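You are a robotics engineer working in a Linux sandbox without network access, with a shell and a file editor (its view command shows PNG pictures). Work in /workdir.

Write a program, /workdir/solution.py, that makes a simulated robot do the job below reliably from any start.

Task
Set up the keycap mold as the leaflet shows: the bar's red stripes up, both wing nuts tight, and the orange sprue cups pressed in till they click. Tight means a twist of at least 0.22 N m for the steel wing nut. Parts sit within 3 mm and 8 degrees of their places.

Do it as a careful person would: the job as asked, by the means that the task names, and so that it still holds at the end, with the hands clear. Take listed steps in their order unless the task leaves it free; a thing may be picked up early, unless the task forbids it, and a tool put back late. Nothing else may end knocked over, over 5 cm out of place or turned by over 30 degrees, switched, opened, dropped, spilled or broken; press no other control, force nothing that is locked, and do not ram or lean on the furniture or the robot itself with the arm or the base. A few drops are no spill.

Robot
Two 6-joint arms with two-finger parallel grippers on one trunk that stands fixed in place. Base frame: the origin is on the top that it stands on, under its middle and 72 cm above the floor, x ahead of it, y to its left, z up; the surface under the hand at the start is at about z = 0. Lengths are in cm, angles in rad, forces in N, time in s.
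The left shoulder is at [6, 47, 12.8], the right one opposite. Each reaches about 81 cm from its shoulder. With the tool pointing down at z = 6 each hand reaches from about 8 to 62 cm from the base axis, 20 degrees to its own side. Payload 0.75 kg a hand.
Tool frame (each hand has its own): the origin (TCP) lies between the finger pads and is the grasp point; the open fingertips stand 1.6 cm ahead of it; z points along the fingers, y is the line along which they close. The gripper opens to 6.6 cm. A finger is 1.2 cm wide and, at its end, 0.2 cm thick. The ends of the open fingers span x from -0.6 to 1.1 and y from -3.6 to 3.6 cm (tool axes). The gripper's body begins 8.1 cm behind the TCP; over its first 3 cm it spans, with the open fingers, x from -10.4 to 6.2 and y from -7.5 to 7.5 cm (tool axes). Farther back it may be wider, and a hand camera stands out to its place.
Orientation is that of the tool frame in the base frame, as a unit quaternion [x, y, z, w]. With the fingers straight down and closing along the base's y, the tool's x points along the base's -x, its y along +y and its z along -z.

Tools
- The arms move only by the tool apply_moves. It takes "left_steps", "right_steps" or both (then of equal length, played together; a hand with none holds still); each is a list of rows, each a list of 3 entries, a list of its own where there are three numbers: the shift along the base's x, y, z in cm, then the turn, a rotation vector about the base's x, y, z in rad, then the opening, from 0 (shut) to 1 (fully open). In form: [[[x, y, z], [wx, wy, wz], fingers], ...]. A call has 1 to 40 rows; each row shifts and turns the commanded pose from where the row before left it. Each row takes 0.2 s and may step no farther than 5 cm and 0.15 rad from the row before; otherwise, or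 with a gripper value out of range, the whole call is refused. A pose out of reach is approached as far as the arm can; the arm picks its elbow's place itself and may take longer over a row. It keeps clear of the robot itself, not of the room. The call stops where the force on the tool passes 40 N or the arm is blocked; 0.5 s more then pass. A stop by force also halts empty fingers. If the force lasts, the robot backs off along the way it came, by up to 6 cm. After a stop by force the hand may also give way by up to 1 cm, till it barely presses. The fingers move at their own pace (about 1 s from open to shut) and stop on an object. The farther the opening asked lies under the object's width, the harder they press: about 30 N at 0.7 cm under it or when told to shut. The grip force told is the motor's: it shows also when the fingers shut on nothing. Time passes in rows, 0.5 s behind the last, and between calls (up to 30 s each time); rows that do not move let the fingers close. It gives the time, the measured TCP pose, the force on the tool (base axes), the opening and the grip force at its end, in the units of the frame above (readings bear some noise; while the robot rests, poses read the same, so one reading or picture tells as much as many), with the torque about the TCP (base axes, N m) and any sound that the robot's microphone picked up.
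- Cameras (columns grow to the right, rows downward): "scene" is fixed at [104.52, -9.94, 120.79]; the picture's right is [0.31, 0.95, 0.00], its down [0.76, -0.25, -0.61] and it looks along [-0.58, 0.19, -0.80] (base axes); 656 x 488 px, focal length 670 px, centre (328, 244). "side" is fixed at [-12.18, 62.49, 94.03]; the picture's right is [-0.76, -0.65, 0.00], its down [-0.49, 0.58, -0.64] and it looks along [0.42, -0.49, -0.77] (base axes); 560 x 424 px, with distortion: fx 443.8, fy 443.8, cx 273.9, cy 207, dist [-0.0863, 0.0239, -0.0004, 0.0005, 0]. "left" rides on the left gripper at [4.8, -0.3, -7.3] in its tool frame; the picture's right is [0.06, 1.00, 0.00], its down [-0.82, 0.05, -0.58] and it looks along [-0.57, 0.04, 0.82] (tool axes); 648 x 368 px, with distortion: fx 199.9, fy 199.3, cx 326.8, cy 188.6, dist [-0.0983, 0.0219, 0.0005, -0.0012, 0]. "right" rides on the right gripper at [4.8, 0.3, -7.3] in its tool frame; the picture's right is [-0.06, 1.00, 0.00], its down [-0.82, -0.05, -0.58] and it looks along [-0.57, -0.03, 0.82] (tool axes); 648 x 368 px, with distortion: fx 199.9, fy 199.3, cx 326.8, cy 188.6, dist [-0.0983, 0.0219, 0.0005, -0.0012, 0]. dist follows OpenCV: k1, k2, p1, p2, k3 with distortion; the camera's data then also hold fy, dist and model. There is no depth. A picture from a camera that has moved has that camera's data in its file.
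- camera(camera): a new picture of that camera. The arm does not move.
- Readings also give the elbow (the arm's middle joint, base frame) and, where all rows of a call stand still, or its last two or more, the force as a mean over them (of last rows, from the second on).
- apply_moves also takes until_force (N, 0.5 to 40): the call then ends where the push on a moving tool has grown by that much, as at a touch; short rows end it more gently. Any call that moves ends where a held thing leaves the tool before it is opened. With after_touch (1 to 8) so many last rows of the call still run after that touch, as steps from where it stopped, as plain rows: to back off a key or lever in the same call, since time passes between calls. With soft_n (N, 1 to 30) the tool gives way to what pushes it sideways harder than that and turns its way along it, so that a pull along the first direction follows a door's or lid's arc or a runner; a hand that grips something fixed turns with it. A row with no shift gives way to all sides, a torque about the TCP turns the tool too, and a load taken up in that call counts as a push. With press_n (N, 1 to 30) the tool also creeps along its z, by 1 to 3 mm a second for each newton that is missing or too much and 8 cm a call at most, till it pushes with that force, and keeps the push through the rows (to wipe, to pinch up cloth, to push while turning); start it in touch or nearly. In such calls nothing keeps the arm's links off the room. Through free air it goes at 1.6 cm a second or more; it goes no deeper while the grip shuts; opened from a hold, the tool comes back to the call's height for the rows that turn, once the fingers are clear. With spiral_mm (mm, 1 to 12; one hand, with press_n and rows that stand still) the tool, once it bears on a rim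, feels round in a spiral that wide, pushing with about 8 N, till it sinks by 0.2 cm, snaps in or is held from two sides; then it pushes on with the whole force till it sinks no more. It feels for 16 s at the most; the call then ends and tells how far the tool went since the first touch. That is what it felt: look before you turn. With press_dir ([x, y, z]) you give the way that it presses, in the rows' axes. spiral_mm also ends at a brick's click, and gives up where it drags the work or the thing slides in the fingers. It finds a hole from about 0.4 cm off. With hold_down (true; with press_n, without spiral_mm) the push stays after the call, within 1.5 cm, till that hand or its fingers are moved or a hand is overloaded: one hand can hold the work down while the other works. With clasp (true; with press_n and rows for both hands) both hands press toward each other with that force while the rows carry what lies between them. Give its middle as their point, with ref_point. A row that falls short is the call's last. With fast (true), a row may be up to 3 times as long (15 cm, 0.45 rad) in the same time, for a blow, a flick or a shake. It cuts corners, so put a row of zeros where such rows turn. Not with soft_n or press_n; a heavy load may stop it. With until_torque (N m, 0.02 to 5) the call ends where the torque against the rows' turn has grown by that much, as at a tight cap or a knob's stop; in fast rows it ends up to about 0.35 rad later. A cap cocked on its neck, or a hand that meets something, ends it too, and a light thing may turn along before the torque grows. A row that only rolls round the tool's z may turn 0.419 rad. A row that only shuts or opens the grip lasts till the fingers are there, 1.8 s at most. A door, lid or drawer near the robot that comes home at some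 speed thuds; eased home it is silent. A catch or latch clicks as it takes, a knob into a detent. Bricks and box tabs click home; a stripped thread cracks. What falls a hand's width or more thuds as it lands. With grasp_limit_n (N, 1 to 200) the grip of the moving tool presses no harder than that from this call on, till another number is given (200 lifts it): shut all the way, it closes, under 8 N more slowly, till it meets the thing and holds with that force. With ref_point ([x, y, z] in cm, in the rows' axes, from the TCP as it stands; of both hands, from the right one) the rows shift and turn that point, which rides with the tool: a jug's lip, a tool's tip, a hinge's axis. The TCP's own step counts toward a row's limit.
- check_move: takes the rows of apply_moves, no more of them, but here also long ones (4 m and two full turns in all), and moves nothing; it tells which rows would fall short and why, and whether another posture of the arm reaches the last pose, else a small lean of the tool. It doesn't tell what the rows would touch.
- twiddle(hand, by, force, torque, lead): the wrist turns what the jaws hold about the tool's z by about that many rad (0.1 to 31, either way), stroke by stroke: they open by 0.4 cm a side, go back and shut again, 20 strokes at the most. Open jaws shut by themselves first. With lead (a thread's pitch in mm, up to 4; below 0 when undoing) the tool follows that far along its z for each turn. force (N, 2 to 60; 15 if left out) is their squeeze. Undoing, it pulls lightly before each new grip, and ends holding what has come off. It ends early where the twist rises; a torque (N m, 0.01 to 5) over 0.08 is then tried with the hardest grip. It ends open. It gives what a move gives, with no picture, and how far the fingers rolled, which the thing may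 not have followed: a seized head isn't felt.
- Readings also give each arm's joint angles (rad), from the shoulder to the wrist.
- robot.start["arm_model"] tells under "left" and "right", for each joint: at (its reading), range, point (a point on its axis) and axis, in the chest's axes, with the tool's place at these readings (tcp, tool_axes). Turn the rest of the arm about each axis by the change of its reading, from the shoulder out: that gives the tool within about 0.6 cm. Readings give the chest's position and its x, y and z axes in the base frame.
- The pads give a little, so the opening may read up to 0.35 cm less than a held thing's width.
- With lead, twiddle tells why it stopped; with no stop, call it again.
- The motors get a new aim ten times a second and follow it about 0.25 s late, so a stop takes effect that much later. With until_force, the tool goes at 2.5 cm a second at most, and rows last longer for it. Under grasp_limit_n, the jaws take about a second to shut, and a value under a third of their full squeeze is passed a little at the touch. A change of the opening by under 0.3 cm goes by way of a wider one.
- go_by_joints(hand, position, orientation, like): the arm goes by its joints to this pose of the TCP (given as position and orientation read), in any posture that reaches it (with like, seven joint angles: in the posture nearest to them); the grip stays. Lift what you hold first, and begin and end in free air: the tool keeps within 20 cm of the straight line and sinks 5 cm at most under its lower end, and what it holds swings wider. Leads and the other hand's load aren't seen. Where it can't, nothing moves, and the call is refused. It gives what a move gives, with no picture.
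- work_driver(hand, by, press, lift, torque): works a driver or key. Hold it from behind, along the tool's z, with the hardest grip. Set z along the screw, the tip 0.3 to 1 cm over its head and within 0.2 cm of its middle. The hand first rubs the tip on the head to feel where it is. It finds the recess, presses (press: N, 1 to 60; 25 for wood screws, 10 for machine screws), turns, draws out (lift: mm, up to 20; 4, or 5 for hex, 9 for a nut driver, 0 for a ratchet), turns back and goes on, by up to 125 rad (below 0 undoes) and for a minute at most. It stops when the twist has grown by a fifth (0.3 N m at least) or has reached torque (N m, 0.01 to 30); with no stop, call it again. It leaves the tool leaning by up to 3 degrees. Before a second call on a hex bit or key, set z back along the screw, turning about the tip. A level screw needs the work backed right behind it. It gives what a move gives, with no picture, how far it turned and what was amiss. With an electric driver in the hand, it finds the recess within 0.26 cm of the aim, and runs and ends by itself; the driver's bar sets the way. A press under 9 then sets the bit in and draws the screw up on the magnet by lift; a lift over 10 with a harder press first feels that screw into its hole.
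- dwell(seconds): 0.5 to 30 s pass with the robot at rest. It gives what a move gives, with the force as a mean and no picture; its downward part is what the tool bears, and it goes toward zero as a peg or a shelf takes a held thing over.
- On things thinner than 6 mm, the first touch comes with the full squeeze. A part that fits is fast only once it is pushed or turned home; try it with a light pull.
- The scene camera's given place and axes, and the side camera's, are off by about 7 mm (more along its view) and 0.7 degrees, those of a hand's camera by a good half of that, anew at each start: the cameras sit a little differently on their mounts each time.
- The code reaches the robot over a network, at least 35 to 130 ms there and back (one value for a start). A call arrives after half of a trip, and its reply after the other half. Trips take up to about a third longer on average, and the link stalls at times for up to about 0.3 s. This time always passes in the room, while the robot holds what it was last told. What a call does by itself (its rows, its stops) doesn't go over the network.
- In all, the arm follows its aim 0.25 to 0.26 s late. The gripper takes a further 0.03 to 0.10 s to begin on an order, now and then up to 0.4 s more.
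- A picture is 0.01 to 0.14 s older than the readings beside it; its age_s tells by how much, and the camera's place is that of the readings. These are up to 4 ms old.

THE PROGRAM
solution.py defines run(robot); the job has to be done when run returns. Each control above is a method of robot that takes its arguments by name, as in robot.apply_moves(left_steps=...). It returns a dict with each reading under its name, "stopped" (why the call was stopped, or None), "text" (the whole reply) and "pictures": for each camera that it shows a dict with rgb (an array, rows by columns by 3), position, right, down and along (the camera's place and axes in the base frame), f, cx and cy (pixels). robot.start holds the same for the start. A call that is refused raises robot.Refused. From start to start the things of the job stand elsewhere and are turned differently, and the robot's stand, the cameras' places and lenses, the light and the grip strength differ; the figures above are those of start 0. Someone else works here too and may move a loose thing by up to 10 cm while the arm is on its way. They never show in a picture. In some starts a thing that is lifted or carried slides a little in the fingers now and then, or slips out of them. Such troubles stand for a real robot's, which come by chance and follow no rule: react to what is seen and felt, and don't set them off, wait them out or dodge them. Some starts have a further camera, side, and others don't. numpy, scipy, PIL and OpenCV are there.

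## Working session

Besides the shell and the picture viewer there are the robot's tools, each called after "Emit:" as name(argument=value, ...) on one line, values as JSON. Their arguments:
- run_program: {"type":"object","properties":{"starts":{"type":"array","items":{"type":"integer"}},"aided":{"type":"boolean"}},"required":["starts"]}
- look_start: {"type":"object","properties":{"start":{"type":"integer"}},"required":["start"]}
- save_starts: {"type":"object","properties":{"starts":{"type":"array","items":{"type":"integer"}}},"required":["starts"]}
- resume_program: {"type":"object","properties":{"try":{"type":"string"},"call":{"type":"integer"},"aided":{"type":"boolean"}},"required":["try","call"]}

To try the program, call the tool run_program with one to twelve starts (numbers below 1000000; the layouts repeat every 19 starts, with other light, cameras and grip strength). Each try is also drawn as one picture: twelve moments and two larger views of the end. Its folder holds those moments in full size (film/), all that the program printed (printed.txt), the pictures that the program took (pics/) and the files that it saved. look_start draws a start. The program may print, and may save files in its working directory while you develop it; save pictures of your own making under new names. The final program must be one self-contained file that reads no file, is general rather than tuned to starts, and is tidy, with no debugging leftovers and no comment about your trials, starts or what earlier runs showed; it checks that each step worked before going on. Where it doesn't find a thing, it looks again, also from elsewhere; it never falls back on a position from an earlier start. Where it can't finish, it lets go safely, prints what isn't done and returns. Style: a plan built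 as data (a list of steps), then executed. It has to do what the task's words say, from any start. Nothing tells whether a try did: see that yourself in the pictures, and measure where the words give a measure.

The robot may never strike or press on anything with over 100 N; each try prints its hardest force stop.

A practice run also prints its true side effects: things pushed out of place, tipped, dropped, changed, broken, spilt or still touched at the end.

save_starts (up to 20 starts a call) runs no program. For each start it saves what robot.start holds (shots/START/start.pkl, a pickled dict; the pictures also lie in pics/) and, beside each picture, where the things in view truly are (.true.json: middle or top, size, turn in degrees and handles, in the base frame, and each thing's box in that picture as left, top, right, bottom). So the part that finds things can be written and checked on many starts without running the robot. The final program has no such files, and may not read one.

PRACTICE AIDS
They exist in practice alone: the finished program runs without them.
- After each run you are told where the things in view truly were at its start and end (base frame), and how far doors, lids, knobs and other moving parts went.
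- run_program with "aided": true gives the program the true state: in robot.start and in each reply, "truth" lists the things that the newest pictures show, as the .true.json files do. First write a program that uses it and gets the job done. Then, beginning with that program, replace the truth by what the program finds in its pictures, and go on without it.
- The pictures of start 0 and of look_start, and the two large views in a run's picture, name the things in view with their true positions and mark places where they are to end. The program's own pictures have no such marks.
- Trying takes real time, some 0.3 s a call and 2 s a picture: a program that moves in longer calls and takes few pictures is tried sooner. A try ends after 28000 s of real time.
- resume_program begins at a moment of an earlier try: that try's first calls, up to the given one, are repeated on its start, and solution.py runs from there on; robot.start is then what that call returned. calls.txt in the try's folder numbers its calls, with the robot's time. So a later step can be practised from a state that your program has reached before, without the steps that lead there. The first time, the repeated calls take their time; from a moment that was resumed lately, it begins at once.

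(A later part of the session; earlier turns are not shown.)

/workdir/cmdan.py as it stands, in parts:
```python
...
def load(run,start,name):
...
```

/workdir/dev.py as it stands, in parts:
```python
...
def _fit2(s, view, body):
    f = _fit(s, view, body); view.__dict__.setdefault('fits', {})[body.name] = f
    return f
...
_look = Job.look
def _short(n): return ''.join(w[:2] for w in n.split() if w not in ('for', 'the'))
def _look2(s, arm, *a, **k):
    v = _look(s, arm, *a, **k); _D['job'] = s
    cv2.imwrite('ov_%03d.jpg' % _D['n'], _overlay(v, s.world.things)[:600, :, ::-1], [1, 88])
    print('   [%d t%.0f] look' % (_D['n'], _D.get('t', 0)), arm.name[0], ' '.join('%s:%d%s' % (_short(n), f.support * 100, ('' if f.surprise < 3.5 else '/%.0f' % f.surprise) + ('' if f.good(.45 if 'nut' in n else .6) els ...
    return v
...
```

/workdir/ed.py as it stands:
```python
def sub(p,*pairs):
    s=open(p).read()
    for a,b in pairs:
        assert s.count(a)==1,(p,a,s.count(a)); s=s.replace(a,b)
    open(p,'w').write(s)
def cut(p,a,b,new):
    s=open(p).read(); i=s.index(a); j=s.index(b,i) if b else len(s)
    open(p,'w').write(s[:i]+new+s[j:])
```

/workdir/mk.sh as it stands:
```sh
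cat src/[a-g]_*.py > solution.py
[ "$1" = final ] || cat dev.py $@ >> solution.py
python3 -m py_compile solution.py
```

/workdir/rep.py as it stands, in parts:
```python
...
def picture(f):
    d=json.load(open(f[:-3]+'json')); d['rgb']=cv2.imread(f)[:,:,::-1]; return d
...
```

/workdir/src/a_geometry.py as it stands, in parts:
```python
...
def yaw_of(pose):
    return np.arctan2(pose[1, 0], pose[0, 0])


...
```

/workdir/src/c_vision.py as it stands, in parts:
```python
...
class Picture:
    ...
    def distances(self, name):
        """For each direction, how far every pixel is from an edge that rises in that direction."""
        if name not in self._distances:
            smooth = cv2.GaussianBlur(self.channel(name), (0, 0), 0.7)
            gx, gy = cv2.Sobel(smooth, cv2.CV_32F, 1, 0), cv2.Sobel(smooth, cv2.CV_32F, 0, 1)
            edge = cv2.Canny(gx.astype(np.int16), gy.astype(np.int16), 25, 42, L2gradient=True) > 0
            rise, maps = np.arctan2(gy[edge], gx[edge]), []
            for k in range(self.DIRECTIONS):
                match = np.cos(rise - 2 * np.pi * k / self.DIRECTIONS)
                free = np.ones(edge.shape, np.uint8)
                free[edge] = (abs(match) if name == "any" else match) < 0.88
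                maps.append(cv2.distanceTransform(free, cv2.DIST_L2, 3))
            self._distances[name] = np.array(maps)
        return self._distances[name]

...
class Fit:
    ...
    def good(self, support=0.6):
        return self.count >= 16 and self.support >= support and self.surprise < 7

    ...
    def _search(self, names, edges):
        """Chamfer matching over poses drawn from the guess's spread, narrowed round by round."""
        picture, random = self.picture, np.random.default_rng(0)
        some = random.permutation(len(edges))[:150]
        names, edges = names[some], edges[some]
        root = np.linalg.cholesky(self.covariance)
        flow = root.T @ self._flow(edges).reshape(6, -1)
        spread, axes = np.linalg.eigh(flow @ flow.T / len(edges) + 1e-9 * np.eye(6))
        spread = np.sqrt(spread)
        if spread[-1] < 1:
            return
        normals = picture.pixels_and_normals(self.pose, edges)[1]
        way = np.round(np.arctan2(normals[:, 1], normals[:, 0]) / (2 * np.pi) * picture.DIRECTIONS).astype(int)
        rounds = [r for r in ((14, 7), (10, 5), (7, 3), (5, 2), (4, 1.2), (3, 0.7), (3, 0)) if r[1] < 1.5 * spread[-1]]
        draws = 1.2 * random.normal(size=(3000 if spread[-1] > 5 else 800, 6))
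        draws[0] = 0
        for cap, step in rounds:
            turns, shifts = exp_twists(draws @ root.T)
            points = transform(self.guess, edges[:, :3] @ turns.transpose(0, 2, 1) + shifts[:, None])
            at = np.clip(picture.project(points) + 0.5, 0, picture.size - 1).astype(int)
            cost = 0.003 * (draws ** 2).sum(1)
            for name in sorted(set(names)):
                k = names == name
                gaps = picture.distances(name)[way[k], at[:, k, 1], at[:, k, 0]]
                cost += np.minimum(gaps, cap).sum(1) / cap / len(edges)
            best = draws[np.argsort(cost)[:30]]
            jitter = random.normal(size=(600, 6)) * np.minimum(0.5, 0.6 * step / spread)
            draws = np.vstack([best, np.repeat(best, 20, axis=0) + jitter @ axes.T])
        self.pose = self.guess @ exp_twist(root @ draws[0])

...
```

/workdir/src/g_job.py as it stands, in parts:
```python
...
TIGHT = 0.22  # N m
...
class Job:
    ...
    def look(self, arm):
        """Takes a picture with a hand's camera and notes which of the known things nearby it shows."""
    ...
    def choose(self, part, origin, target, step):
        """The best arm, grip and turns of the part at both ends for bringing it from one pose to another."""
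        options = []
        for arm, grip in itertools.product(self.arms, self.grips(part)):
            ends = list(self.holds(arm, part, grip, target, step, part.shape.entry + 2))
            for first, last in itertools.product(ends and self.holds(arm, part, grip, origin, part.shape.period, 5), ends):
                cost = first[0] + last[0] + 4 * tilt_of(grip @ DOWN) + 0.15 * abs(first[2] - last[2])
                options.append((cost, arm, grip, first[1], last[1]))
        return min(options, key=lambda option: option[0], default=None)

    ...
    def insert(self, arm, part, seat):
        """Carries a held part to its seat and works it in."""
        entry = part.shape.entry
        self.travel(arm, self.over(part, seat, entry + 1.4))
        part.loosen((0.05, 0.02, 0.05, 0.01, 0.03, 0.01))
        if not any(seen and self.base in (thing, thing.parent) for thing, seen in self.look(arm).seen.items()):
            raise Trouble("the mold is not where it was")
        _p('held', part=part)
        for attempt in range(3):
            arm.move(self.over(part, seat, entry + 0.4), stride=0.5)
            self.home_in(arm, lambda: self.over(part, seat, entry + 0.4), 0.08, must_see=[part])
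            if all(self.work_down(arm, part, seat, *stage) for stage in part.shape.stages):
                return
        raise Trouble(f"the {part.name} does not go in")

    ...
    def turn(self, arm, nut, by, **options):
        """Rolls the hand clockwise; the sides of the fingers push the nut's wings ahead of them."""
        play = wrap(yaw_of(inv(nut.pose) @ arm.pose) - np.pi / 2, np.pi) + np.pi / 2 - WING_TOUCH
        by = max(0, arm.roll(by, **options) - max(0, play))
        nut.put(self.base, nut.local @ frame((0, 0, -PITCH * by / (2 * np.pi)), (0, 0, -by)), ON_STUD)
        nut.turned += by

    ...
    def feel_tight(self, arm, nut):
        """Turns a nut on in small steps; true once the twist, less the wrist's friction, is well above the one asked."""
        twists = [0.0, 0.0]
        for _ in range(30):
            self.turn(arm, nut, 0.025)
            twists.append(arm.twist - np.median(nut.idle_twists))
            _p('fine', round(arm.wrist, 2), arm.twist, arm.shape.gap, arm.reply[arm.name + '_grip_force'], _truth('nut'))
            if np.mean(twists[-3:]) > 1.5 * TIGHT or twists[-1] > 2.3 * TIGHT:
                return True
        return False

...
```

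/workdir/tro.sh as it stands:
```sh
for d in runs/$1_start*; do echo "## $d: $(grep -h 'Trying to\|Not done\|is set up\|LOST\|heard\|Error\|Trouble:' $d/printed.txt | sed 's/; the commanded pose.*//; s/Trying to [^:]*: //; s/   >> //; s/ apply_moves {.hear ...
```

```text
truly, at the end (base frame, cm): pink mold block middle [27.2, 7.4, 3.2], turned -90.0 degrees; small mold core middle [27.2, 7.4, 4.5], turned -90.0 degrees; teal mold block middle [27.2, 1.5, 3.2], turned -90.0 degrees; large mold core middle [27.2, 1.5, 4.5], turned -90.0 degrees; yellow mold block middle [27.3, -4.5, 3.2], turned -90.0 degrees; medium mold core middle [27.3, -4.5, 4.5], turned -90.0 degrees; mold clamp bar middle [27.3, 1.4, 5.7], turned -90.0 degrees; steel wing nut middle [27.2, 12.7, 7.1], turned -135.0 degrees; steel wing nut middle [27.2, -9.7, 7.0], turned -179.0 degrees; sprue cup middle [27.3, 7.4, 6.5], turned -17.0 degrees; sprue cup middle [27.3, 1.4, 6.5], turned -86.0 degrees; sprue cup middle [27.2, -4.6, 6.5], turned -102.0 degrees; yellow tray middle [27.2, -50.5, 1.5], turned -90.0 degrees; keycap mold leaflet middle [58.2, 43.5, 13.3], turned -90.0 degrees; mold clamp base middle [27.2, 1.5, 4.3], turned -90.0 degrees; keycap mold board middle [30.7, 1.5, 1.0], turned -90.0 degrees
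                                                                                                                                                                                                                                                                                                                                                                                                                                                                                                                                                                                                                                                                                                                                                                                                                                                                                                                                                                                                                                                                                                                                                                                                                                                                                                                                                                                                                                                                                                                                                                                                                                                                                                                                                                                                                                                                                                                                                                                                                                                                                                                                                                                                                                                                                                                                                                                                                                                                                                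                                                                                          real 2453

start 15: the program ran to its end; ended at 746 s after 459 calls; force stops 0; side effects: none; picture: runs/013_start15/film.png
truly, at the start (base frame, cm): pink mold block middle [22.2, 20.5, 2.0], turned -86.0 degrees; small mold core middle [29.7, -25.5, 1.7], turned -93.0 degrees; teal mold block middle [26.2, 29.0, 2.0], turned -89.0 degrees; large mold core middle [21.7, -18.5, 1.7], turned -89.0 degrees; yellow mold block middle [30.2, 22.5, 2.0], turned -87.0 degrees; medium mold core middle [29.2, -17.5, 1.7], turned -91.0 degrees; mold clamp bar middle [18.7, 1.5, 2.3], turned -90.0 degrees; steel wing nut middle [38.2, 24.5, 1.9], turned -90.0 degrees; steel wing nut middle [38.2, 31.5, 1.9], turned -90.0 degrees; sprue cup middle [38.2, -22.5, 2.0], turned -90.0 degrees; sprue cup middle [38.2, -27.8, 2.0], turned -90.0 degrees; sprue cup middle [38.2, -33.1, 2.0], turned -90.0 degrees; mold clamp base middle [27.2, 1.5, 4.3], turned -90.0 degrees; keycap mold board middle [30.7, 1.5, 1.0], turned -90.0 degrees; yellow tray middle [27.2, -50.5, 1.5], turned -90.0 degrees; keycap mold leaflet middle [58.2, 43.5, 13.3], turned -90.0 degrees
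truly, at the end (base frame, cm): pink mold block middle [27.2, 7.5, 3.2], turned -90.0 degrees; small mold core middle [27.2, 7.5, 4.5], turned -91.0 degrees; teal mold block middle [27.1, 1.5, 3.2], turned -90.0 degrees; large mold core middle [27.2, 1.5, 4.5], turned -90.0 degrees; yellow mold block middle [27.1, -4.5, 3.2], turned -91.0 degrees; medium mold core middle [27.1, -4.5, 4.5], turned -91.0 degrees; mold clamp bar middle [27.2, 1.5, 5.7], turned -91.0 degrees; steel wing nut middle [27.3, 12.7, 7.1], turned -136.0 degrees; steel wing nut middle [27.0, -9.7, 7.0], turned -166.0 degrees; sprue cup middle [27.2, 1.5, 6.5], turned -99.0 degrees; sprue cup middle [27.1, -4.5, 6.5], turned -77.0 degrees; sprue cup middle [27.2, 7.5, 6.5], turned -13.0 degrees; yellow tray middle [27.2, -50.5, 1.5], turned -90.0 degrees; keycap mold leaflet middle [58.2, 43.5, 13.3], turned -90.0 degrees; mold clamp base middle [27.1, 1.5, 4.3], turned -91.0 degrees; keycap mold board middle [30.7, 1.5, 1.0], turned -90.0 degrees
                                                                                                                                                                                                                                                                                                                                                                                                                                                                                                                                                                                                                                                                                                                                                                                                                                                                                                                                                                                                                                                                                                                                                                                                                                                                                                                                                                                                                  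                                                                                                                                                                                                                                                                                                                                                                                                                                                                                                                                                                                                                                                                                                                                                                                                                                                                                                                                                                                                                                                                                                                                                                        real 2197

start 16: the program ran to its end; ended at 813 s after 462 calls; force stops 0; side effects: none; picture: runs/013_start16/film.png
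truly, at the start (base frame, cm): pink mold block middle [22.2, 20.5, 2.0], turned -86.0 degrees; small mold core middle [29.7, -25.5, 1.7], turned -93.0 degrees; teal mold block middle [26.2, 29.0, 2.0], turned -89.0 degrees; large mold core middle [21.7, -18.5, 1.7], turned -89.0 degrees; yellow mold block middle [30.2, 22.5, 2.0], turned -87.0 degrees; medium mold core middle [29.2, -17.5, 1.7], turned -91.0 degrees; mold clamp bar middle [18.7, 1.5, 2.3], turned -90.0 degrees; steel wing nut middle [38.2, 24.5, 1.9], turned -90.0 degrees; steel wing nut middle [38.2, 31.5, 1.9], turned -90.0 degrees; sprue cup middle [38.2, -22.5, 2.0], turned -90.0 degrees; sprue cup middle [38.2, -27.8, 2.0], turned -90.0 degrees; sprue cup middle [38.2, -33.1, 2.0], turned -90.0 degrees; mold clamp base middle [27.2, 1.5, 4.3], turned -90.0 degrees; keycap mold board middle [30.7, 1.5, 1.0], turned -90.0 degrees; yellow tray middle [27.2, -50.5, 1.5], turned -90.0 degrees
truly, at the end (base frame, cm): pink mold block middle [27.2, 7.4, 3.2], turned -90.0 degrees; small mold core middle [27.2, 7.4, 4.5], turned -89.0 degrees; teal mold block middle [27.2, 1.5, 3.2], turned -90.0 degrees; large mold core middle [27.3, 1.5, 4.5], turned -90.0 degrees; yellow mold block middle [27.2, -4.5, 3.2], turned -90.0 degrees; medium mold core middle [27.3, -4.4, 4.5], turned -90.0 degrees; mold clamp bar middle [27.3, 1.4, 5.7], turned -90.0 degrees; steel wing nut middle [27.2, 12.7, 7.1], turned -135.0 degrees; steel wing nut middle [27.2, -9.7, 7.0], turned -173.0 degrees; sprue cup middle [27.3, 7.4, 6.5], turned -15.0 degrees; sprue cup middle [27.3, 1.4, 6.5], turned -75.0 degrees; sprue cup middle [27.3, -4.6, 6.5], turned -100.0 degrees; yellow tray middle [27.2, -50.5, 1.5],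 turned -90.0 degrees; keycap mold leaflet middle [58.2, 43.5, 13.3], turned -90.0 degrees; mold clamp base middle [27.2, 1.5, 4.3], turned -90.0 degrees; keycap mold board middle [30.7, 1.5, 1.0], turned -90.0 degrees
                                                                                                                                                                                                                                                                                                                                                                                                                                                                                                                                                                                                                                                                                                                                                                                                                                                                                                                                                                                                                                                                                                                                                                                                                                                                                                                                                                                                                                                                                                                                                                                                                                                                                                                                                                                                                                                                                                                                                                                                                                                                                                                                                                                                                                                                     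                                                                                                                                                                                                                                                                                                                     real 2544

start 17: the program did not end by itself; ended at 57 s after 37 calls; force stops 0; side effects: km block medium is still touched; picture: runs/013_start17/film.png
truly, at the start (base frame, cm): pink mold block middle [22.2, 20.5, 2.0], turned -86.0 degrees; small mold core middle [29.7, -25.5, 1.7], turned -93.0 degrees; teal mold block middle [26.2, 29.0, 2.0], turned -89.0 degrees; large mold core middle [21.7, -18.5, 1.7], turned -89.0 degrees; yellow mold block middle [30.2, 22.5, 2.0], turned -87.0 degrees; medium mold core middle [29.2, -17.5, 1.7], turned -91.0 degrees; mold clamp bar middle [18.7, 1.5, 2.3], turned -90.0 degrees; steel wing nut middle [38.2, 24.5, 1.9], turned -90.0 degrees; steel wing nut middle [38.2, 31.5, 1.9], turned -90.0 degrees; sprue cup middle [38.2, -22.5, 2.0], turned -90.0 degrees; sprue cup middle [38.2, -27.8, 2.0], turned -90.0 degrees; sprue cup middle [38.2, -33.1, 2.0], turned -90.0 degrees; mold clamp base middle [27.2, 1.5, 4.3], turned -90.0 degrees; keycap mold board middle [30.7, 1.5, 1.0], turned -90.0 degrees; keycap mold leaflet middle [58.2, 43.5, 13.3], turned -90.0 degrees; yellow tray middle [27.2, -50.5, 1.5], turned -90.0 degrees
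truly, at the end (base frame, cm): pink mold block middle [22.2, 20.5, 2.0], turned -86.0 degrees; small mold core middle [29.7, -25.5, 1.7], turned -93.0 degrees; teal mold block middle [27.2, 1.5, 3.2], turned -90.0 degrees; large mold core middle [21.7, -18.5, 1.7], turned -89.0 degrees; yellow mold block middle [27.0, -4.7, 5.1], turned -90.0 degrees; medium mold core middle [29.2, -17.5, 1.7], turned -91.0 degrees; mold clamp bar middle [18.7, 1.5, 2.3], turned -90.0 degrees; steel wing nut middle [38.2, 24.5, 1.9], turned -90.0 degrees; steel wing nut middle [38.2, 31.5, 1.9], turned -90.0 degrees; sprue cup middle [38.2, -22.5, 2.0], turned -90.0 degrees; sprue cup middle [38.2, -27.8, 2.0], turned -90.0 degrees; sprue cup middle [38.2, -33.1, 2.0], turned -90.0 degrees; mold clamp base middle [27.2, 1.5, 4.3], turned -90.0 degrees; keycap mold board middle [30.7, 1.5, 1.0], turned -90.0 degrees; yellow tray middle [27.2, -50.5, 1.5], turned -90.0 degrees; orange sock middle [47.6, -62.6, 0.4], its own corners (two of the hem, then the upper outer ends) [[40.8, -75.5, 0.5], [53.8, -64.8, 0.5], [50.3, -47.6, 0.6], [44.8, -49.1, 0.7]], the middle of its top edge [46.5, -65.2, 0.1], 100% lying open
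== STEP find the parts and set up the mold call 0
   [6 t6] look l clba:100
   [8 t12] look r clba:99 clba:100
   [10 t15] look l clba:81 yebl:100 tebl:100
   [12 t19] look r clba:91 copibl:100 coyebl:100
   [14 t22] look l clba:97 clba:100 pibl:100 tebl:100
   [16 t25] look r clba:95 clba:100 cotebl:100
== STEP put in the teal block call 16
   pick teal block left 0.0
   [18 t29] look l clba:95 clba:98 pibl:100 yebl:100 tebl:96 winu2:75
   [20 t31] look l clba:88 clba:100 pibl:93 yebl:93 tebl:98 winu2:78
   miss [ 0.02 -0.11 -0.  ] [-0.2 -0.2 -0. ]
   [23 t37] look l clba:90 clba:100 tebl:100
   held [-0.19 -0.02  0.04 -0.    0.    0.  ]
   [25 t38] look l clba:97 clba:100 tebl:97
   miss [-0.02 -0.04  0.04] [-0.2 -0.1  0.3]
   [27 t40] look l clba:96 clba:100 tebl:91
   down [ 0.028 -0.024 -0.077 -0.012  0.015 -0.004] [-0.6, -0.2, 0.3]
   [30 t43] look l clba:94 clba:100 tebl:100
   left [-0.022 -0.017 -0.172 -0.009  0.024  0.001] -0.17
== STEP put in the yellow block call 30
   pick yellow block left 8.0
   [32 t47] look l clba:90 pibl:100 yebl:100 winu1:70
   [34 t49] look l clba:93 pibl:100 yebl:100 winu1:64
   miss [ 0.01  0.04 -0.07] [0.  0.1 0.2]

start 18: the program ran to its end; ended at 806 s after 490 calls; force stops 0; side effects: none; picture: runs/013_start18/film.png
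truly, at the start (base frame, cm): pink mold block middle [22.2, 20.5, 2.0], turned -86.0 degrees; small mold core middle [29.7, -25.5, 1.7], turned -93.0 degrees; teal mold block middle [26.2, 29.0, 2.0], turned -89.0 degrees; large mold core middle [21.7, -18.5, 1.7], turned -89.0 degrees; yellow mold block middle [30.2, 22.5, 2.0], turned -87.0 degrees; medium mold core middle [29.2, -17.5, 1.7], turned -91.0 degrees; mold clamp bar middle [18.7, 1.5, 2.3], turned -90.0 degrees; steel wing nut middle [38.2, 24.5, 1.9], turned -90.0 degrees; steel wing nut middle [38.2, 31.5, 1.9], turned -90.0 degrees; sprue cup middle [38.2, -22.5, 2.0], turned -90.0 degrees; sprue cup middle [38.2, -27.8, 2.0], turned -90.0 degrees; sprue cup middle [38.2, -33.1, 2.0], turned -90.0 degrees; mold clamp base middle [27.2, 1.5, 4.3], turned -90.0 degrees; keycap mold board middle [30.7, 1.5, 1.0], turned -90.0 degrees; yellow tray middle [27.2, -50.5, 1.5], turned -90.0 degrees; keycap mold leaflet middle [58.2, 43.5, 13.3], turned -90.0 degrees
truly, at the end (base frame, cm): pink mold block middle [27.2, 7.4, 3.2], turned -90.0 degrees; small mold core middle [27.1, 7.4, 4.5], turned -90.0 degrees; teal mold block middle [27.2, 1.5, 3.2], turned -90.0 degrees; large mold core middle [27.2, 1.5, 4.5], turned -90.0 degrees; yellow mold block middle [27.2, -4.5, 3.2], turned -90.0 degrees; medium mold core middle [27.3, -4.6, 4.5], turned -90.0 degrees; mold clamp bar middle [27.3, 1.4, 5.7], turned -90.0 degrees; steel wing nut middle [27.2, 12.7, 7.1], turned -135.0 degrees; steel wing nut middle [27.2, -9.7, 7.0], turned -177.0 degrees; sprue cup middle [27.3, -4.6, 6.5], turned -89.0 degrees; sprue cup middle [27.3, 7.4, 6.5], turned -39.0 degrees; sprue cup middle [27.3, 1.4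, 6.5], turned -99.0 degrees; yellow tray middle [27.2, -50.5, 1.5], turned -90.0 degrees; keycap mold leaflet middle [58.2, 43.5, 13.3], turned -90.0 degrees; mold clamp base middle [27.2, 1.5, 4.3], turned -90.0 degrees; keycap mold board middle [30.7, 1.5, 1.0], turned -90.0 degrees
                                                                                                                                                                                                                                                                                                                                                                                                                                                                                                                                                                                                                                                                                                                                                                                                                                                                                                                                                                                                                                                                                                                                                                                                                                                                                                                                                                                                                                                                                                                                                                                                                                                                                                                                                                                                                                                                                                                                                                                                                                                                                                                                                                                                 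                                                                                                                                                                                                                                                                                                                                                                                         real 2409
```

```bash
cd /workdir; sh tro.sh 013
```

```text
## runs/013_start11: 5 the mold is not where it was|Not done: put in the clamp bar; put in the wing nut 1; put in the wing nut 2; run down the wing nut 2; tighten the wing nut 1; tighten the wing nut 2; put in the sprue cu|
## runs/013_start12: 
## runs/013_start13: 5 the mold is not where it was|Not done: put in the clamp bar; put in the wing nut 1; put in the wing nut 2; run down the wing nut 2; tighten the wing nut 1; tighten the wing nut 2; put in the sprue cu|
## runs/013_start14: the core for the pink block is not where it was|the mold is not where it was|stopped in row 1 (left hand): the held thing left the tool|471 'snap'}|492 'snap'}|514 'snap'}|The mold is set up.|
## runs/013_start15: the wing nut 1 is not where it was|400 'snap'}|422 'snap'}|454 'snap'}|The mold is set up.|
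## runs/013_start16: 413 'snap'}|438 'snap'}|457 'snap'}|The mold is set up.|
## runs/013_start17: 
## runs/013_start18: 2 the mold is not where it was|stopped in row 1 (right hand): the held thing left the tool|443 'snap'}|470 'snap'}|485 'snap'}|The mold is set up.|
## runs/013_start8: 420 'snap'}|447 'snap'}|471 'snap'}|The mold is set up.|
## runs/013_start9: 
```

```bash
cd /workdir && tail -n 3 runs/013_start9/calls.txt runs/013_start12/calls.txt; tail -n 2 runs/013_start9/printed.txt; ls -la --time-style=full-iso runs/013_start9 runs/013_start12 runs/013_start17| grep -v "ov_0[0-1]" | cut -c24-110 | tail -32; free -m; cat /sys/fs/cgroup/memory.max /sys/fs/cgroup/memory.events 2>/dev/null; dmesg 2>/dev/null | tail -5; df -h . | tail -1; for s in 11 13 14 18; do grep -B1 "mold is not" runs/013_start$s/printed.txt | grep look | head -2; done; grep -h -B3 -A3 "LOST" runs/013_start1[48]/printed.txt | cut -c1-200
```

```text
==> runs/013_start9/calls.txt <==
50 80.1 s camera
51 81.9 s apply_moves
52 82.2 s camera

==> runs/013_start12/calls.txt <==
21 36.9 s apply_moves
22 37.2 s camera
23 38.7 s apply_moves
   [50 t79] look l clba:95 clba:100 pibl:94 yebl:92 tebl:100
   held [-0.01  0.01  0.18  0.    0.03  0.01]
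nt    4096 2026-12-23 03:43:11.269285979 +0000 pics
nt    1173 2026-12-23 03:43:11.587907379 +0000 printed.txt
nt   69810 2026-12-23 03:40:48.333400803 +0000 solution.py
nt 3110978 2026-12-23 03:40:49.479901385 +0000 start.pkl



nt    4096 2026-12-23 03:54:42.331936514 +0000 .
nt    4096 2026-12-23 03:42:50.059906471 +0000 ..
nt    1014 1970-01-01 00:00:00.000000000 +0000 calls.txt
nt    4096 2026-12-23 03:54:42.319936513 +0000 film
nt 1435473 1970-01-01 00:00:00.000000000 +0000 film.png
nt  119627 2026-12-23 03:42:44.029976876 +0000 job_012.pkl
nt  122108 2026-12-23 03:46:58.935977939 +0000 job_026.pkl
nt  122280 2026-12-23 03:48:06.540989124 +0000 job_043.pkl
nt   76762 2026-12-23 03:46:39.051916130 +0000 ov_021.jpg
nt   77109 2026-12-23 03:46:46.372448563 +0000 ov_023.jpg
nt   77969 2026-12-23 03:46:58.933272547 +0000 ov_026.jpg
nt   67968 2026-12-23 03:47:09.329907293 +0000 ov_028.jpg
nt   64804 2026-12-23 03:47:14.893985273 +0000 ov_030.jpg
nt   77145 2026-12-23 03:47:40.417592609 +0000 ov_034.jpg
nt   76656 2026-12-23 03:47:46.443488609 +0000 ov_036.jpg
nt   78971 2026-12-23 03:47:51.560867459 +0000 ov_038.jpg
nt   78703 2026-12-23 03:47:58.565106039 +0000 ov_040.jpg
nt   76814 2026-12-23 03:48:06.538274852 +0000 ov_043.jpg
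nt   65984 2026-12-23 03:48:16.802964304 +0000 ov_045.jpg
nt   61884 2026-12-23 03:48:22.028662001 +0000 ov_047.jpg
nt   71224 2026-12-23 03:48:36.682997483 +0000 ov_050.jpg
nt    4096 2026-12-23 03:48:46.895921522 +0000 pics
nt    2062 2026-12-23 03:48:36.682997483 +0000 printed.txt
nt   69810 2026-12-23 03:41:46.913378633 +0000 solution.py
nt 3110981 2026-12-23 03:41:47.803903845 +0000 start.pkl
               total        used        free      shared  buff/cache   available
Mem:            3984         376        3419          13         417        3608
Swap:              0           0           0
/dev/vda        252G  3.5G   78G   5% /
   [138 t225] look l clba:95
   [153 t251] look l clba:95
   [134 t239] look l clba:94
   [149 t266] look l clba:94
   [137 t237] look l clba:89
   [118 t188] look l clba:91
   [133 t215] look l clba:91
```

```bash
cd /workdir && python3 - <<'E'
from ed import *
sub('dev.py',("view.__dict__.setdefault('fits', {})[body.name] = f","view.__dict__.setdefault('fits', {})[body.name] = f.count >= 16 and '%d%s' % (f.support * 100, ('' if f.surprise < 3.5 else '/%.0f' % f.surprise) + ('' if f.good(body.shape.seen) else '!'))"),
("""' '.join('%s:%d%s' % (_short(n), f.support * 100, ('' if f.surprise < 3.5 else '/%.0f' % f.surprise) + ('' if f.good(.45 if 'nut' in n else .6) else '!')) for n, f in v.__dict__.get('fits', {}).items() if f.count >= 16))""","""' '.join('%s:%s' % (_short(n), f) for n, f in v.__dict__.get('fits', {}).items() if f))"""),
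("def _short(n): return ''.join(","def _short(n): return n[6:] if 'clamp' in n else ''.join("))
sub('src/c_vision.py',('self._distances[name] = np.array(maps)','self._distances[name] = np.minimum(maps, 99).astype(np.float16)'),
('gaps = picture.distances(name)[way[k], at[:, k, 1], at[:, k, 0]]','gaps = picture.distances(name)[way[k], at[:, k, 1], at[:, k, 0]].astype(float)'))
sub('src/g_job.py',('''        if not any(seen and self.base in (thing, thing.parent) for thing, seen in self.look(arm).seen.items()):
''','''        signs = [seen for thing, seen in self.look(arm).seen.items() if self.base in (thing, thing.parent)]
        if False in signs and True not in signs:
'''),('self.turn(arm, nut, 0.025)','self.turn(arm, nut, 0.025, until_torque=4 * TIGHT)'))
E
cat > tf.sh <<'E'
for d in runs/$1_start*; do echo "## $d $(grep -h '== STEP \(tighten\|run\)\|fine\|stroke.*True\|height' $d/printed.txt | awk '/STEP/{printf "|"} /fine/{printf " %d",$3*100} /stroke/{printf " [%s]",$2} /height/{printf " h%s",$2}')"; done
E
sh tf.sh 013; for s in 8 14 15 16 18; do sed -n '/put in the clamp bar/,/== STEP put in the wing nut 1/p' runs/013_start$s/printed.txt | tail -14 | grep -v STEP| cut -c1-90 | tr -s ' ' | tr '\n' ';'; echo; done
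```

```text
## runs/013_start11 
## runs/013_start12 
## runs/013_start13 
## runs/013_start14 | h5.34| [6.11] 2 1 3 3 2 5 9 21 30 44 55 h5.09| [6.15] [6.18] 38 41 33 50 h5.18
## runs/013_start15 | h5.36| [6.1] 20 27 35 39 35 40 41 h5.15| [6.15] 22 48 65 h5.21
## runs/013_start16 | h5.23| [6.12] 19 28 35 38 38 38 43 h5.13| [6.23] 54 81 h5.13
## runs/013_start17 
## runs/013_start18 | h5.36| [6.09] 6 1 17 1 10 30 [6.14] 2 7 18 31 44 50 h5.13| [6.18] 47 93 h5.16
## runs/013_start8 | h5.24| [6.13] 12 26 34 33 37 39 40 h5.05| [6.17] 50 91 h5.13
## runs/013_start9 
 [137 t239] look l clba:98 clba:100 copibl:91; [139 t241] look l clba:94 clba:100; miss [-0.09 -0.07 -0.04] [-0. 0.2 -0.2]; [142 t246] look l clba:100 clba:94; held [-0.04 0. 0.01 0. -0. 0. ]; [144 t247] look l clba:100 clba:94; miss [-0.06 -0.02 0.11] [0. 0.1 0.1]; [146 t250] look l clba:100 clba:96; down [-0.067 -0.061 1.668 -0.008 0.012 -0.001] [-0.4, 2.2, -1.6]; [148 t252] look l clba:100 clba:98; down [ 0.061 0.027 -0.034 -0.001 0.002 -0.001] [-0.3, 1.0, 1.3]; [151 t256] look l clba:100 clba:96; left [ 0.078 0.029 -0.025 -0.005 0.004 0.001] 0.02;
 held [-0. -0. 0.07 -0. -0.01 -0. ]; [156 t265] look l clba:100 clba:89; miss [-0.08 0.13 -0.09] [ 0.5 0.1 -0. ]; [158 t267] look l clba:100 clba:90; miss [-0.01 -0.02 -0.11] [ 0.1 -0.1 0. ]; [160 t269] look l clba:100 clba:95; down [ 0.083 0.061 1.936 -0.006 0.01 -0.001] [-0.9, 0.6, -0.7]; [162 t272] look l clba:100 clba:93; down [ 0.114 0.116 0.191 0.004 -0.001 -0.001] [-0.2, -0.5, 7.5]; [164 t280] look l clba:100 clba:98; down [ 0.094 0.016 -0.045 -0.006 0.001 0.003] [-1.5, 2.0, 2.4]; [167 t283] look l clba:100 clba:95; left [ 0.083 0.011 -0.055 -0.009 -0. 0.004] -0.05;
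 held [ 0.09 0. -0.01 -0.01 -0. -0. ]; [124 t217] look l clba:100 clba:96; miss [-0.03 0.08 0.09] [ 0.1 0.3 -0.1]; [126 t219] look l clba:100 clba:96; miss [ 0.04 -0.05 0.12] [-0.4 0.2 -0. ]; [128 t220] look l clba:100 clba:100; down [-0.034 0.029 1.717 0.001 0.016 -0.001] [0.1, 2.3, -0.7]; [130 t223] look l clba:97 clba:100; down [0.106 0.041 0.237 0.001 0.002 0.003] [-1.1, 1.7, 9.9]; [132 t231] look l clba:100 clba:100; down [ 0.068 0.02 -0.015 -0.001 0.002 0.005] [-1.3, 0.7, 4.3]; [135 t235] look l clba:100 clba:94; left [ 0.076 0.023 -0.027 -0.001 0.002 0.006] -0.0;
 miss [-0.12 0.1 0.09] [ 0.2 -0.1 -0. ]; [138 t257] look l clba:87 clba:95; miss [0.07 0.08 0.13] [ 0.1 -0.5 -0.1]; [140 t258] look l clba:100 clba:95; miss [-0.07 -0.02 0.07] [-0.2 -0.2 -0. ]; [142 t260] look l clba:100 clba:100; down [ 0.036 0.01 1.555 -0.013 0.015 -0. ] [-0.6, 2.4, -2.2]; [144 t263] look l clba:100 clba:95; down [ 0.081 0.095 0.054 0.003 -0.013 -0.001] [1.1, -1.6, 4.9]; [146 t271] look l clba:100 clba:97; down [ 0.096 0.059 -0.034 0.001 -0. -0.002] [-1.0, 0.3, 8.3]; [149 t275] look l clba:100 clba:97; left [ 0.086 0.059 -0.035 0.002 0.001 -0.002] -0.03;
 held [-0.14 -0.01 -0.1 -0.01 -0.01 -0.01]; [152 t246] look l clba:100 clba:91; miss [-0.08 0.15 -0.2 ] [0.5 0.2 0. ]; [154 t247] look l clba:100 clba:91; miss [-0.02 -0.02 0.17] [-0.3 -0.2 0. ]; [156 t249] look l clba:100 clba:98; down [ 0.075 0.044 1.992 -0.005 0.006 0. ] [0.4, 1.0, -0.1]; [158 t252] look l clba:100 clba:99; down [ 0.067 0.113 0.073 0.004 0.014 -0.002] [-0.3, -0.2, 4.5]; [160 t260] look l clba:100 clba:100; down [ 0.08 0.032 -0.031 -0.002 0.001 0.005] [-0.4, 2.3, 2.6]; [163 t264] look l clba:100 clba:100; left [ 0.088 0.025 -0.056 -0.006 -0.001 0.006] -0.05;
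```

```bash
cd /workdir && python3 - <<'E'
import pickle,numpy as np,glob,re
L=pickle.load(open('runs/008_start3/dev.pkl','rb'))[0]
for i,(n,k,r) in enumerate(L):
    if r.get('stopped'):
        for n,k,r in L[i-1:i+2]:
            print(n,{a:len(b) if isinstance(b,list) else b for a,b in k.items()},r.get('t'),r.get('left_position'),r.get('left_grip_width'),r.get('left_grip_force'),r.get('stopped'),r.get('heard'),[(t['centre'],t['yaw']) for t in r.get('truth',[]) if 'bar' in t['name']])
        print(np.round([x[0] for x in L[i][1]['left_steps']],1).tolist())
        break
for d in sorted(glob.glob('runs/0*')):
    try: t=open(d+'/printed.txt').read()
    except: continue
    h=[np.array(x.split(),float) for x in re.findall(r'held \[(.*?)\]',t)]
    if h: print(d[5:],len(h),[(i,x.tolist()) for i,x in enumerate(h) if len(x)==6 and (abs(x[0])>.3 or abs(x[2])>.33 or abs(x[4])>.08)],re.findall(r'the ([\w ]+) is not where',t)[:1])
E
```

```text
apply_moves {'left_steps': 2} 159.7 [18.59, 1.27, 4.07] 2.99 23.5 None None [([18.8, 1.5, 2.3], -90.0)]
apply_moves {'left_steps': 9} 161.9 [26.03, 1.38, 10.82] 1.82 0.1 stopped in row 8 (left hand): the held thing left the tool; the commanded pose is now the measured one None [([18.7, 1.7, 2.3], -90.0)]
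[[0.0, -0.1, 3.1], [-0.1, 0.1, 2.3], [-0.1, 0.1, 2.3], [3.0, 0.1, -1.1], [2.8, 0.0, 0.1], [1.6, 0.0, 0.1], [0.8, 0.0, 0.0], [0.4, 0.0, 0.0], [0.2, 0.0, 0.0]]
004_start1 6 [] ['core for the pink block']
004_start2 6 [(3, [0.31, -0.02, 0.14, -0.01, 0.01, 0.01])] []
004_start4 6 [] []
005_start0 7 [] ['teal block']
005_start1 7 [] []
005_start2 7 [] []
005_start3 5 [] ['core for the teal block']
005_start4 7 [] []
005_start5 7 [] ['core for the pink block']
006_start0 1 [] []
008_start0 11 [] ['wing nut 1']
008_start1 8 [] ['wing nut 2']
008_start3 6 [] []
008_start4 9 [] ['wing nut 1']
008_start5 9 [] ['core for the pink block']
008_start6 9 [] ['core for the pink block']
009_start1 9 [] ['wing nut 2']
009_start10 9 [] ['wing nut 2']
009_start3 12 [] ['wing nut 2']
009_start5 9 [] ['yellow block']
009_start6 12 [] []
009_start7 12 [] []
013_start11 6 [] ['mold']
013_start12 1 [] []
013_start13 6 [] ['mold']
013_start14 12 [] ['core for the pink block']
013_start15 12 [] ['wing nut 1']
013_start16 12 [] []
013_start17 1 [] []
013_start18 12 [] ['mold']
013_start8 12 [] []
013_start9 3 [] []
```

```bash
cd /workdir && python3 - <<'E'
from ed import *
sub('src/g_job.py',('''                options.append((cost, arm, grip, first[1], last[1]))
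''','''                if not isinstance(part.shape, (Nut, Cup)):
                    cost += 0.5 * abs(yaw_of(target @ last[1] @ inv(origin @ first[1])))
                options.append((cost, arm, grip, first[1], last[1]))
'''))
E
sh mk.sh; cat src/[a-g]_*.py > old/s014.py; sed -i 's/s013/s014/' mem.py; python3 mem.py dev
```

```text
88
 70
193
```

Emit:
run_program(starts=[9,11,12,13,17,20,21,22,23,24,25,26], aided=true)

```text
start 9: the program ran to its end; ended at 663 s after 494 calls; force stops 0; side effects: none; picture: runs/014_start9/film.png
truly, at the start (base frame, cm): pink mold block middle [22.2, 20.5, 2.0], turned -86.0 degrees; small mold core middle [29.7, -25.5, 1.7], turned -93.0 degrees; teal mold block middle [26.2, 29.0, 2.0], turned -89.0 degrees; large mold core middle [21.7, -18.5, 1.7], turned -89.0 degrees; yellow mold block middle [30.2, 22.5, 2.0], turned -87.0 degrees; medium mold core middle [29.2, -17.5, 1.7], turned -91.0 degrees; mold clamp bar middle [18.7, 1.5, 2.3], turned -90.0 degrees; steel wing nut middle [38.2, 24.5, 1.9], turned -90.0 degrees; steel wing nut middle [38.2, 31.5, 1.9], turned -90.0 degrees; sprue cup middle [38.2, -22.5, 2.0], turned -90.0 degrees; sprue cup middle [38.2, -27.8, 2.0], turned -90.0 degrees; sprue cup middle [38.2, -33.1, 2.0], turned -90.0 degrees; mold clamp base middle [27.2, 1.5, 4.3], turned -90.0 degrees; keycap mold board middle [30.7, 1.5, 1.0], turned -90.0 degrees; yellow tray middle [27.2, -50.5, 1.5], turned -90.0 degrees; keycap mold leaflet middle [58.2, 43.5, 13.3], turned -90.0 degrees
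truly, at the end (base frame, cm): pink mold block middle [27.2, 7.6, 3.2], turned -90.0 degrees; small mold core middle [27.3, 7.5, 4.5], turned -90.0 degrees; teal mold block middle [27.3, 1.5, 3.2], turned -90.0 degrees; large mold core middle [27.2, 1.5, 4.5], turned -90.0 degrees; yellow mold block middle [27.2, -4.4, 3.2], turned -90.0 degrees; medium mold core middle [27.2, -4.4, 4.5], turned -90.0 degrees; mold clamp bar middle [27.3, 1.5, 5.7], turned -90.0 degrees; steel wing nut middle [27.2, -9.7, 7.0], turned -176.0 degrees; steel wing nut middle [27.2, 12.7, 7.1], turned -136.0 degrees; sprue cup middle [27.3, 7.5, 6.5], turned -39.0 degrees; sprue cup middle [27.3, 1.5, 6.5], turned -82.0 degrees; sprue cup middle [27.2, -4.5, 6.5], turned -98.0 degrees; yellow tray middle [27.2, -50.5, 1.5], turned -90.0 degrees; keycap mold leaflet middle [58.2, 43.5, 13.3], turned -90.0 degrees; mold clamp base middle [27.2, 1.5, 4.3], turned -90.0 degrees; keycap mold board middle [30.7, 1.5, 1.0], turned -90.0 degrees
                                                                                                                                                                                                                                                                                                                                                                                                                                                                                                                                                                                                                                                                                                                                                                                                                                                                                                                                                                                                                                                                                                                                                                                                                                                                                                                                                                                                                  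                                                                                                                                                                                                                                                                                                                                                                                                                                                                                                                                                                                                                                                                                                                                                                                                                                                                                                                                                                                                                                                                                                                                                                        real 1455

start 11: the program ran to its end; ended at 632 s after 485 calls; force stops 0; side effects: none; picture: runs/014_start11/film.png
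truly, at the start (base frame, cm): pink mold block middle [22.2, 20.5, 2.0], turned -86.0 degrees; small mold core middle [29.7, -25.5, 1.7], turned -93.0 degrees; teal mold block middle [26.2, 29.0, 2.0], turned -89.0 degrees; large mold core middle [21.7, -18.5, 1.7], turned -89.0 degrees; yellow mold block middle [30.2, 22.5, 2.0], turned -87.0 degrees; medium mold core middle [29.2, -17.5, 1.7], turned -91.0 degrees; mold clamp bar middle [18.7, 1.5, 2.3], turned -90.0 degrees; steel wing nut middle [38.2, 24.5, 1.9], turned -90.0 degrees; steel wing nut middle [38.2, 31.5, 1.9], turned -90.0 degrees; sprue cup middle [38.2, -22.5, 2.0], turned -90.0 degrees; sprue cup middle [38.2, -27.8, 2.0], turned -90.0 degrees; sprue cup middle [38.2, -33.1, 2.0], turned -90.0 degrees; mold clamp base middle [27.2, 1.5, 4.3], turned -90.0 degrees; keycap mold board middle [30.7, 1.5, 1.0], turned -90.0 degrees; keycap mold leaflet middle [58.2, 43.5, 13.3], turned -90.0 degrees; yellow tray middle [27.2, -50.5, 1.5], turned -90.0 degrees
truly, at the end (base frame, cm): pink mold block middle [27.2, 7.5, 3.2], turned -90.0 degrees; small mold core middle [27.2, 7.5, 4.5], turned -90.0 degrees; teal mold block middle [27.2, 1.5, 3.2], turned -90.0 degrees; large mold core middle [27.2, 1.4, 4.5], turned -90.0 degrees; yellow mold block middle [27.3, -4.5, 3.2], turned -90.0 degrees; medium mold core middle [27.2, -4.5, 4.5], turned -90.0 degrees; mold clamp bar middle [27.3, 1.4, 5.7], turned -90.0 degrees; steel wing nut middle [27.2, 12.7, 7.1], turned -135.0 degrees; steel wing nut middle [27.2, -9.7, 7.0], turned -179.0 degrees; sprue cup middle [27.3, 7.4, 6.5], turned -25.0 degrees; sprue cup middle [27.3, 1.4, 6.5], turned -78.0 degrees; sprue cup middle [27.3, -4.6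, 6.5], turned -105.0 degrees; yellow tray middle [27.2, -50.5, 1.5], turned -90.0 degrees; keycap mold leaflet middle [58.2, 43.5, 13.3], turned -90.0 degrees; mold clamp base middle [27.2, 1.5, 4.3], turned -90.0 degrees; keycap mold board middle [30.7, 1.5, 1.0], turned -90.0 degrees
                                                                                                                                                                                                                                                                                                                                                                                                                                                                                                                                                                                                                                                                                                                                                                                                                                                                                                                                                                                                                                                                                                                                                                                                                                                                                                                                                                                                                                                                                                                                                                                                                                                                                                                                                                                                                                                                                                                                                                                                                                                                                                                                                                                                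                                                                                                                                                                                                                                                                                                                                                                                          real 1395

start 12: the program ran to its end; ended at 811 s after 559 calls; force stops 0; side effects: none; picture: runs/014_start12/film.png
truly, at the start (base frame, cm): pink mold block middle [22.2, 20.5, 2.0], turned -86.0 degrees; small mold core middle [29.7, -25.5, 1.7], turned -93.0 degrees; teal mold block middle [26.2, 29.0, 2.0], turned -89.0 degrees; large mold core middle [21.7, -18.5, 1.7], turned -89.0 degrees; yellow mold block middle [30.2, 22.5, 2.0], turned -87.0 degrees; medium mold core middle [29.2, -17.5, 1.7], turned -91.0 degrees; mold clamp bar middle [18.7, 1.5, 2.3], turned -90.0 degrees; steel wing nut middle [38.2, 24.5, 1.9], turned -90.0 degrees; steel wing nut middle [38.2, 31.5, 1.9], turned -90.0 degrees; sprue cup middle [38.2, -22.5, 2.0], turned -90.0 degrees; sprue cup middle [38.2, -27.8, 2.0], turned -90.0 degrees; sprue cup middle [38.2, -33.1, 2.0], turned -90.0 degrees; mold clamp base middle [27.2, 1.5, 4.3], turned -90.0 degrees; keycap mold board middle [30.7, 1.5, 1.0], turned -90.0 degrees; yellow tray middle [27.2, -50.5, 1.5], turned -90.0 degrees; keycap mold leaflet middle [58.2, 43.5, 13.3], turned -90.0 degrees
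truly, at the end (base frame, cm): pink mold block middle [27.3, 7.5, 3.2], turned -90.0 degrees; small mold core middle [27.2, 7.5, 4.5], turned -90.0 degrees; teal mold block middle [27.2, 1.5, 3.2], turned -90.0 degrees; large mold core middle [27.3, 1.4, 4.5], turned -90.0 degrees; yellow mold block middle [27.2, -4.5, 3.2], turned -90.0 degrees; medium mold core middle [27.3, -4.5, 4.5], turned -90.0 degrees; mold clamp bar middle [27.3, 1.5, 5.7], turned -90.0 degrees; steel wing nut middle [27.2, 12.7, 7.1], turned -135.0 degrees; steel wing nut middle [27.2, -9.7, 7.0], turned -172.0 degrees; sprue cup middle [27.3, 7.5, 6.5], turned -72.0 degrees; sprue cup middle [29.6, -22.7, 2.0], turned -155.0 degrees; sprue cup middle [38.2, -33.1, 2.0], turned -90.0 degrees; yellow tray middle [27.2, -50.5, 1.5], turned -90.0 degrees; keycap mold leaflet middle [58.2, 43.5, 13.3], turned -90.0 degrees; mold clamp base middle [27.2, 1.5, 4.3], turned -90.0 degrees; keycap mold board middle [30.7, 1.5, 1.0], turned -90.0 degrees
                                                                                                                                                                                                                                                                                                                                                                                                                                                                                                                                                                                                                                                                                                                                                                                                                                                                                                                                                                                                                                                                                                                                                                                                                                                                                                                                                                                                              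                                                                                                                                                                                                                                                                                                                                                                                                                                                                                                                                                                                                                                                                                                                                                                                                                                                                                                                                                                                                                                                                                                                                                                            real 1594

start 13: the program ran to its end; ended at 622 s after 449 calls; force stops 0; side effects: none; picture: runs/014_start13/film.png
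truly, at the start (base frame, cm): pink mold block middle [22.2, 20.5, 2.0], turned -86.0 degrees; small mold core middle [29.7, -25.5, 1.7], turned -93.0 degrees; teal mold block middle [26.2, 29.0, 2.0], turned -89.0 degrees; large mold core middle [21.7, -18.5, 1.7], turned -89.0 degrees; yellow mold block middle [30.2, 22.5, 2.0], turned -87.0 degrees; medium mold core middle [29.2, -17.5, 1.7], turned -91.0 degrees; mold clamp bar middle [18.7, 1.5, 2.3], turned -90.0 degrees; steel wing nut middle [38.2, 24.5, 1.9], turned -90.0 degrees; steel wing nut middle [38.2, 31.5, 1.9], turned -90.0 degrees; sprue cup middle [38.2, -22.5, 2.0], turned -90.0 degrees; sprue cup middle [38.2, -27.8, 2.0], turned -90.0 degrees; sprue cup middle [38.2, -33.1, 2.0], turned -90.0 degrees; mold clamp base middle [27.2, 1.5, 4.3], turned -90.0 degrees; keycap mold board middle [30.7, 1.5, 1.0], turned -90.0 degrees; yellow tray middle [27.2, -50.5, 1.5], turned -90.0 degrees
truly, at the end (base frame, cm): pink mold block middle [27.2, 7.6, 3.2], turned -91.0 degrees; small mold core middle [27.3, 7.6, 4.5], turned -91.0 degrees; teal mold block middle [27.1, 1.6, 3.2], turned -91.0 degrees; large mold core middle [27.1, 1.7, 4.5], turned -91.0 degrees; yellow mold block middle [26.9, -4.4, 3.2], turned -92.0 degrees; medium mold core middle [27.0, -4.4, 4.5], turned -92.0 degrees; mold clamp bar middle [27.1, 1.5, 5.7], turned -92.0 degrees; steel wing nut middle [26.8, -9.6, 7.0], turned -171.0 degrees; steel wing nut middle [27.4, 12.8, 7.1], turned -136.0 degrees; sprue cup middle [27.3, 7.5, 6.5], turned -78.0 degrees; sprue cup middle [27.1, 1.5, 6.5], turned -83.0 degrees; sprue cup middle [26.9, -4.5, 6.5], turned -94.0 degrees; yellow tray middle [27.2, -50.5, 1.5],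 turned -90.0 degrees; keycap mold leaflet middle [58.2, 43.5, 13.3], turned -90.0 degrees; mold clamp base middle [27.1, 1.6, 4.3], turned -91.0 degrees; keycap mold board middle [30.7, 1.5, 1.0], turned -90.0 degrees
                                                                                                                                                                                                                                                                                                                                                                                                                                                                                                                                                                                                                                                                                                                                                                                                                                                                                                                                                                                                                                                                                                                                                                                                                                                                                                                                                                                                                                                                                                                                                                                                                                                                                                                                                                                                                                                                                                                                                                                                                                                                                                                                                                                                                                                                     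                                                                                                                                                                                                                                                                                                                     real 1429

start 17: the program ran to its end; ended at 646 s after 478 calls; force stops 0; side effects: none; picture: runs/014_start17/film.png
truly, at the start (base frame, cm): pink mold block middle [22.2, 20.5, 2.0], turned -86.0 degrees; small mold core middle [29.7, -25.5, 1.7], turned -93.0 degrees; teal mold block middle [26.2, 29.0, 2.0], turned -89.0 degrees; large mold core middle [21.7, -18.5, 1.7], turned -89.0 degrees; yellow mold block middle [30.2, 22.5, 2.0], turned -87.0 degrees; medium mold core middle [29.2, -17.5, 1.7], turned -91.0 degrees; mold clamp bar middle [18.7, 1.5, 2.3], turned -90.0 degrees; steel wing nut middle [38.2, 24.5, 1.9], turned -90.0 degrees; steel wing nut middle [38.2, 31.5, 1.9], turned -90.0 degrees; sprue cup middle [38.2, -22.5, 2.0], turned -90.0 degrees; sprue cup middle [38.2, -27.8, 2.0], turned -90.0 degrees; sprue cup middle [38.2, -33.1, 2.0], turned -90.0 degrees; mold clamp base middle [27.2, 1.5, 4.3], turned -90.0 degrees; keycap mold board middle [30.7, 1.5, 1.0], turned -90.0 degrees; keycap mold leaflet middle [58.2, 43.5, 13.3], turned -90.0 degrees; yellow tray middle [27.2, -50.5, 1.5], turned -90.0 degrees
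truly, at the end (base frame, cm): pink mold block middle [27.2, 7.5, 3.2], turned -90.0 degrees; small mold core middle [27.2, 7.4, 4.5], turned -90.0 degrees; teal mold block middle [27.2, 1.6, 3.2], turned -90.0 degrees; large mold core middle [27.2, 1.6, 4.5], turned -90.0 degrees; yellow mold block middle [27.2, -4.5, 3.2], turned -90.0 degrees; medium mold core middle [27.2, -4.5, 4.5], turned -90.0 degrees; mold clamp bar middle [27.2, 1.5, 5.7], turned -90.0 degrees; steel wing nut middle [27.2, -9.7, 7.0], turned -174.0 degrees; steel wing nut middle [27.2, 12.7, 7.1], turned -135.0 degrees; sprue cup middle [27.2, -4.5, 6.5], turned -101.0 degrees; sprue cup middle [27.2, 1.5, 6.5], turned -114.0 degrees; sprue cup middle [27.2, 7.5, 6.5], turned -27.0 degrees; yellow tray middle [27.2, -50.5, 1.5], turned -90.0 degrees; keycap mold leaflet middle [58.2, 43.5, 13.3], turned -90.0 degrees; mold clamp base middle [27.2, 1.5, 4.3], turned -90.0 degrees; keycap mold board middle [30.7, 1.5, 1.0], turned -90.0 degrees
                                                                                                                                                                                                                                                                                                                                                                                                                                                                                                                                                                                                                                                                                                                                                                                                                                                                                                                                                                                                                                                                                                                                                                                                                                                                                                                                                                                                                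                                                                                                                                                                                                                                                                                                                                                                                                                                                                                                                                                                                                                                                                                                                                                                                                                                                                                                                                                                                                                                                                                                                                                                          real 1359

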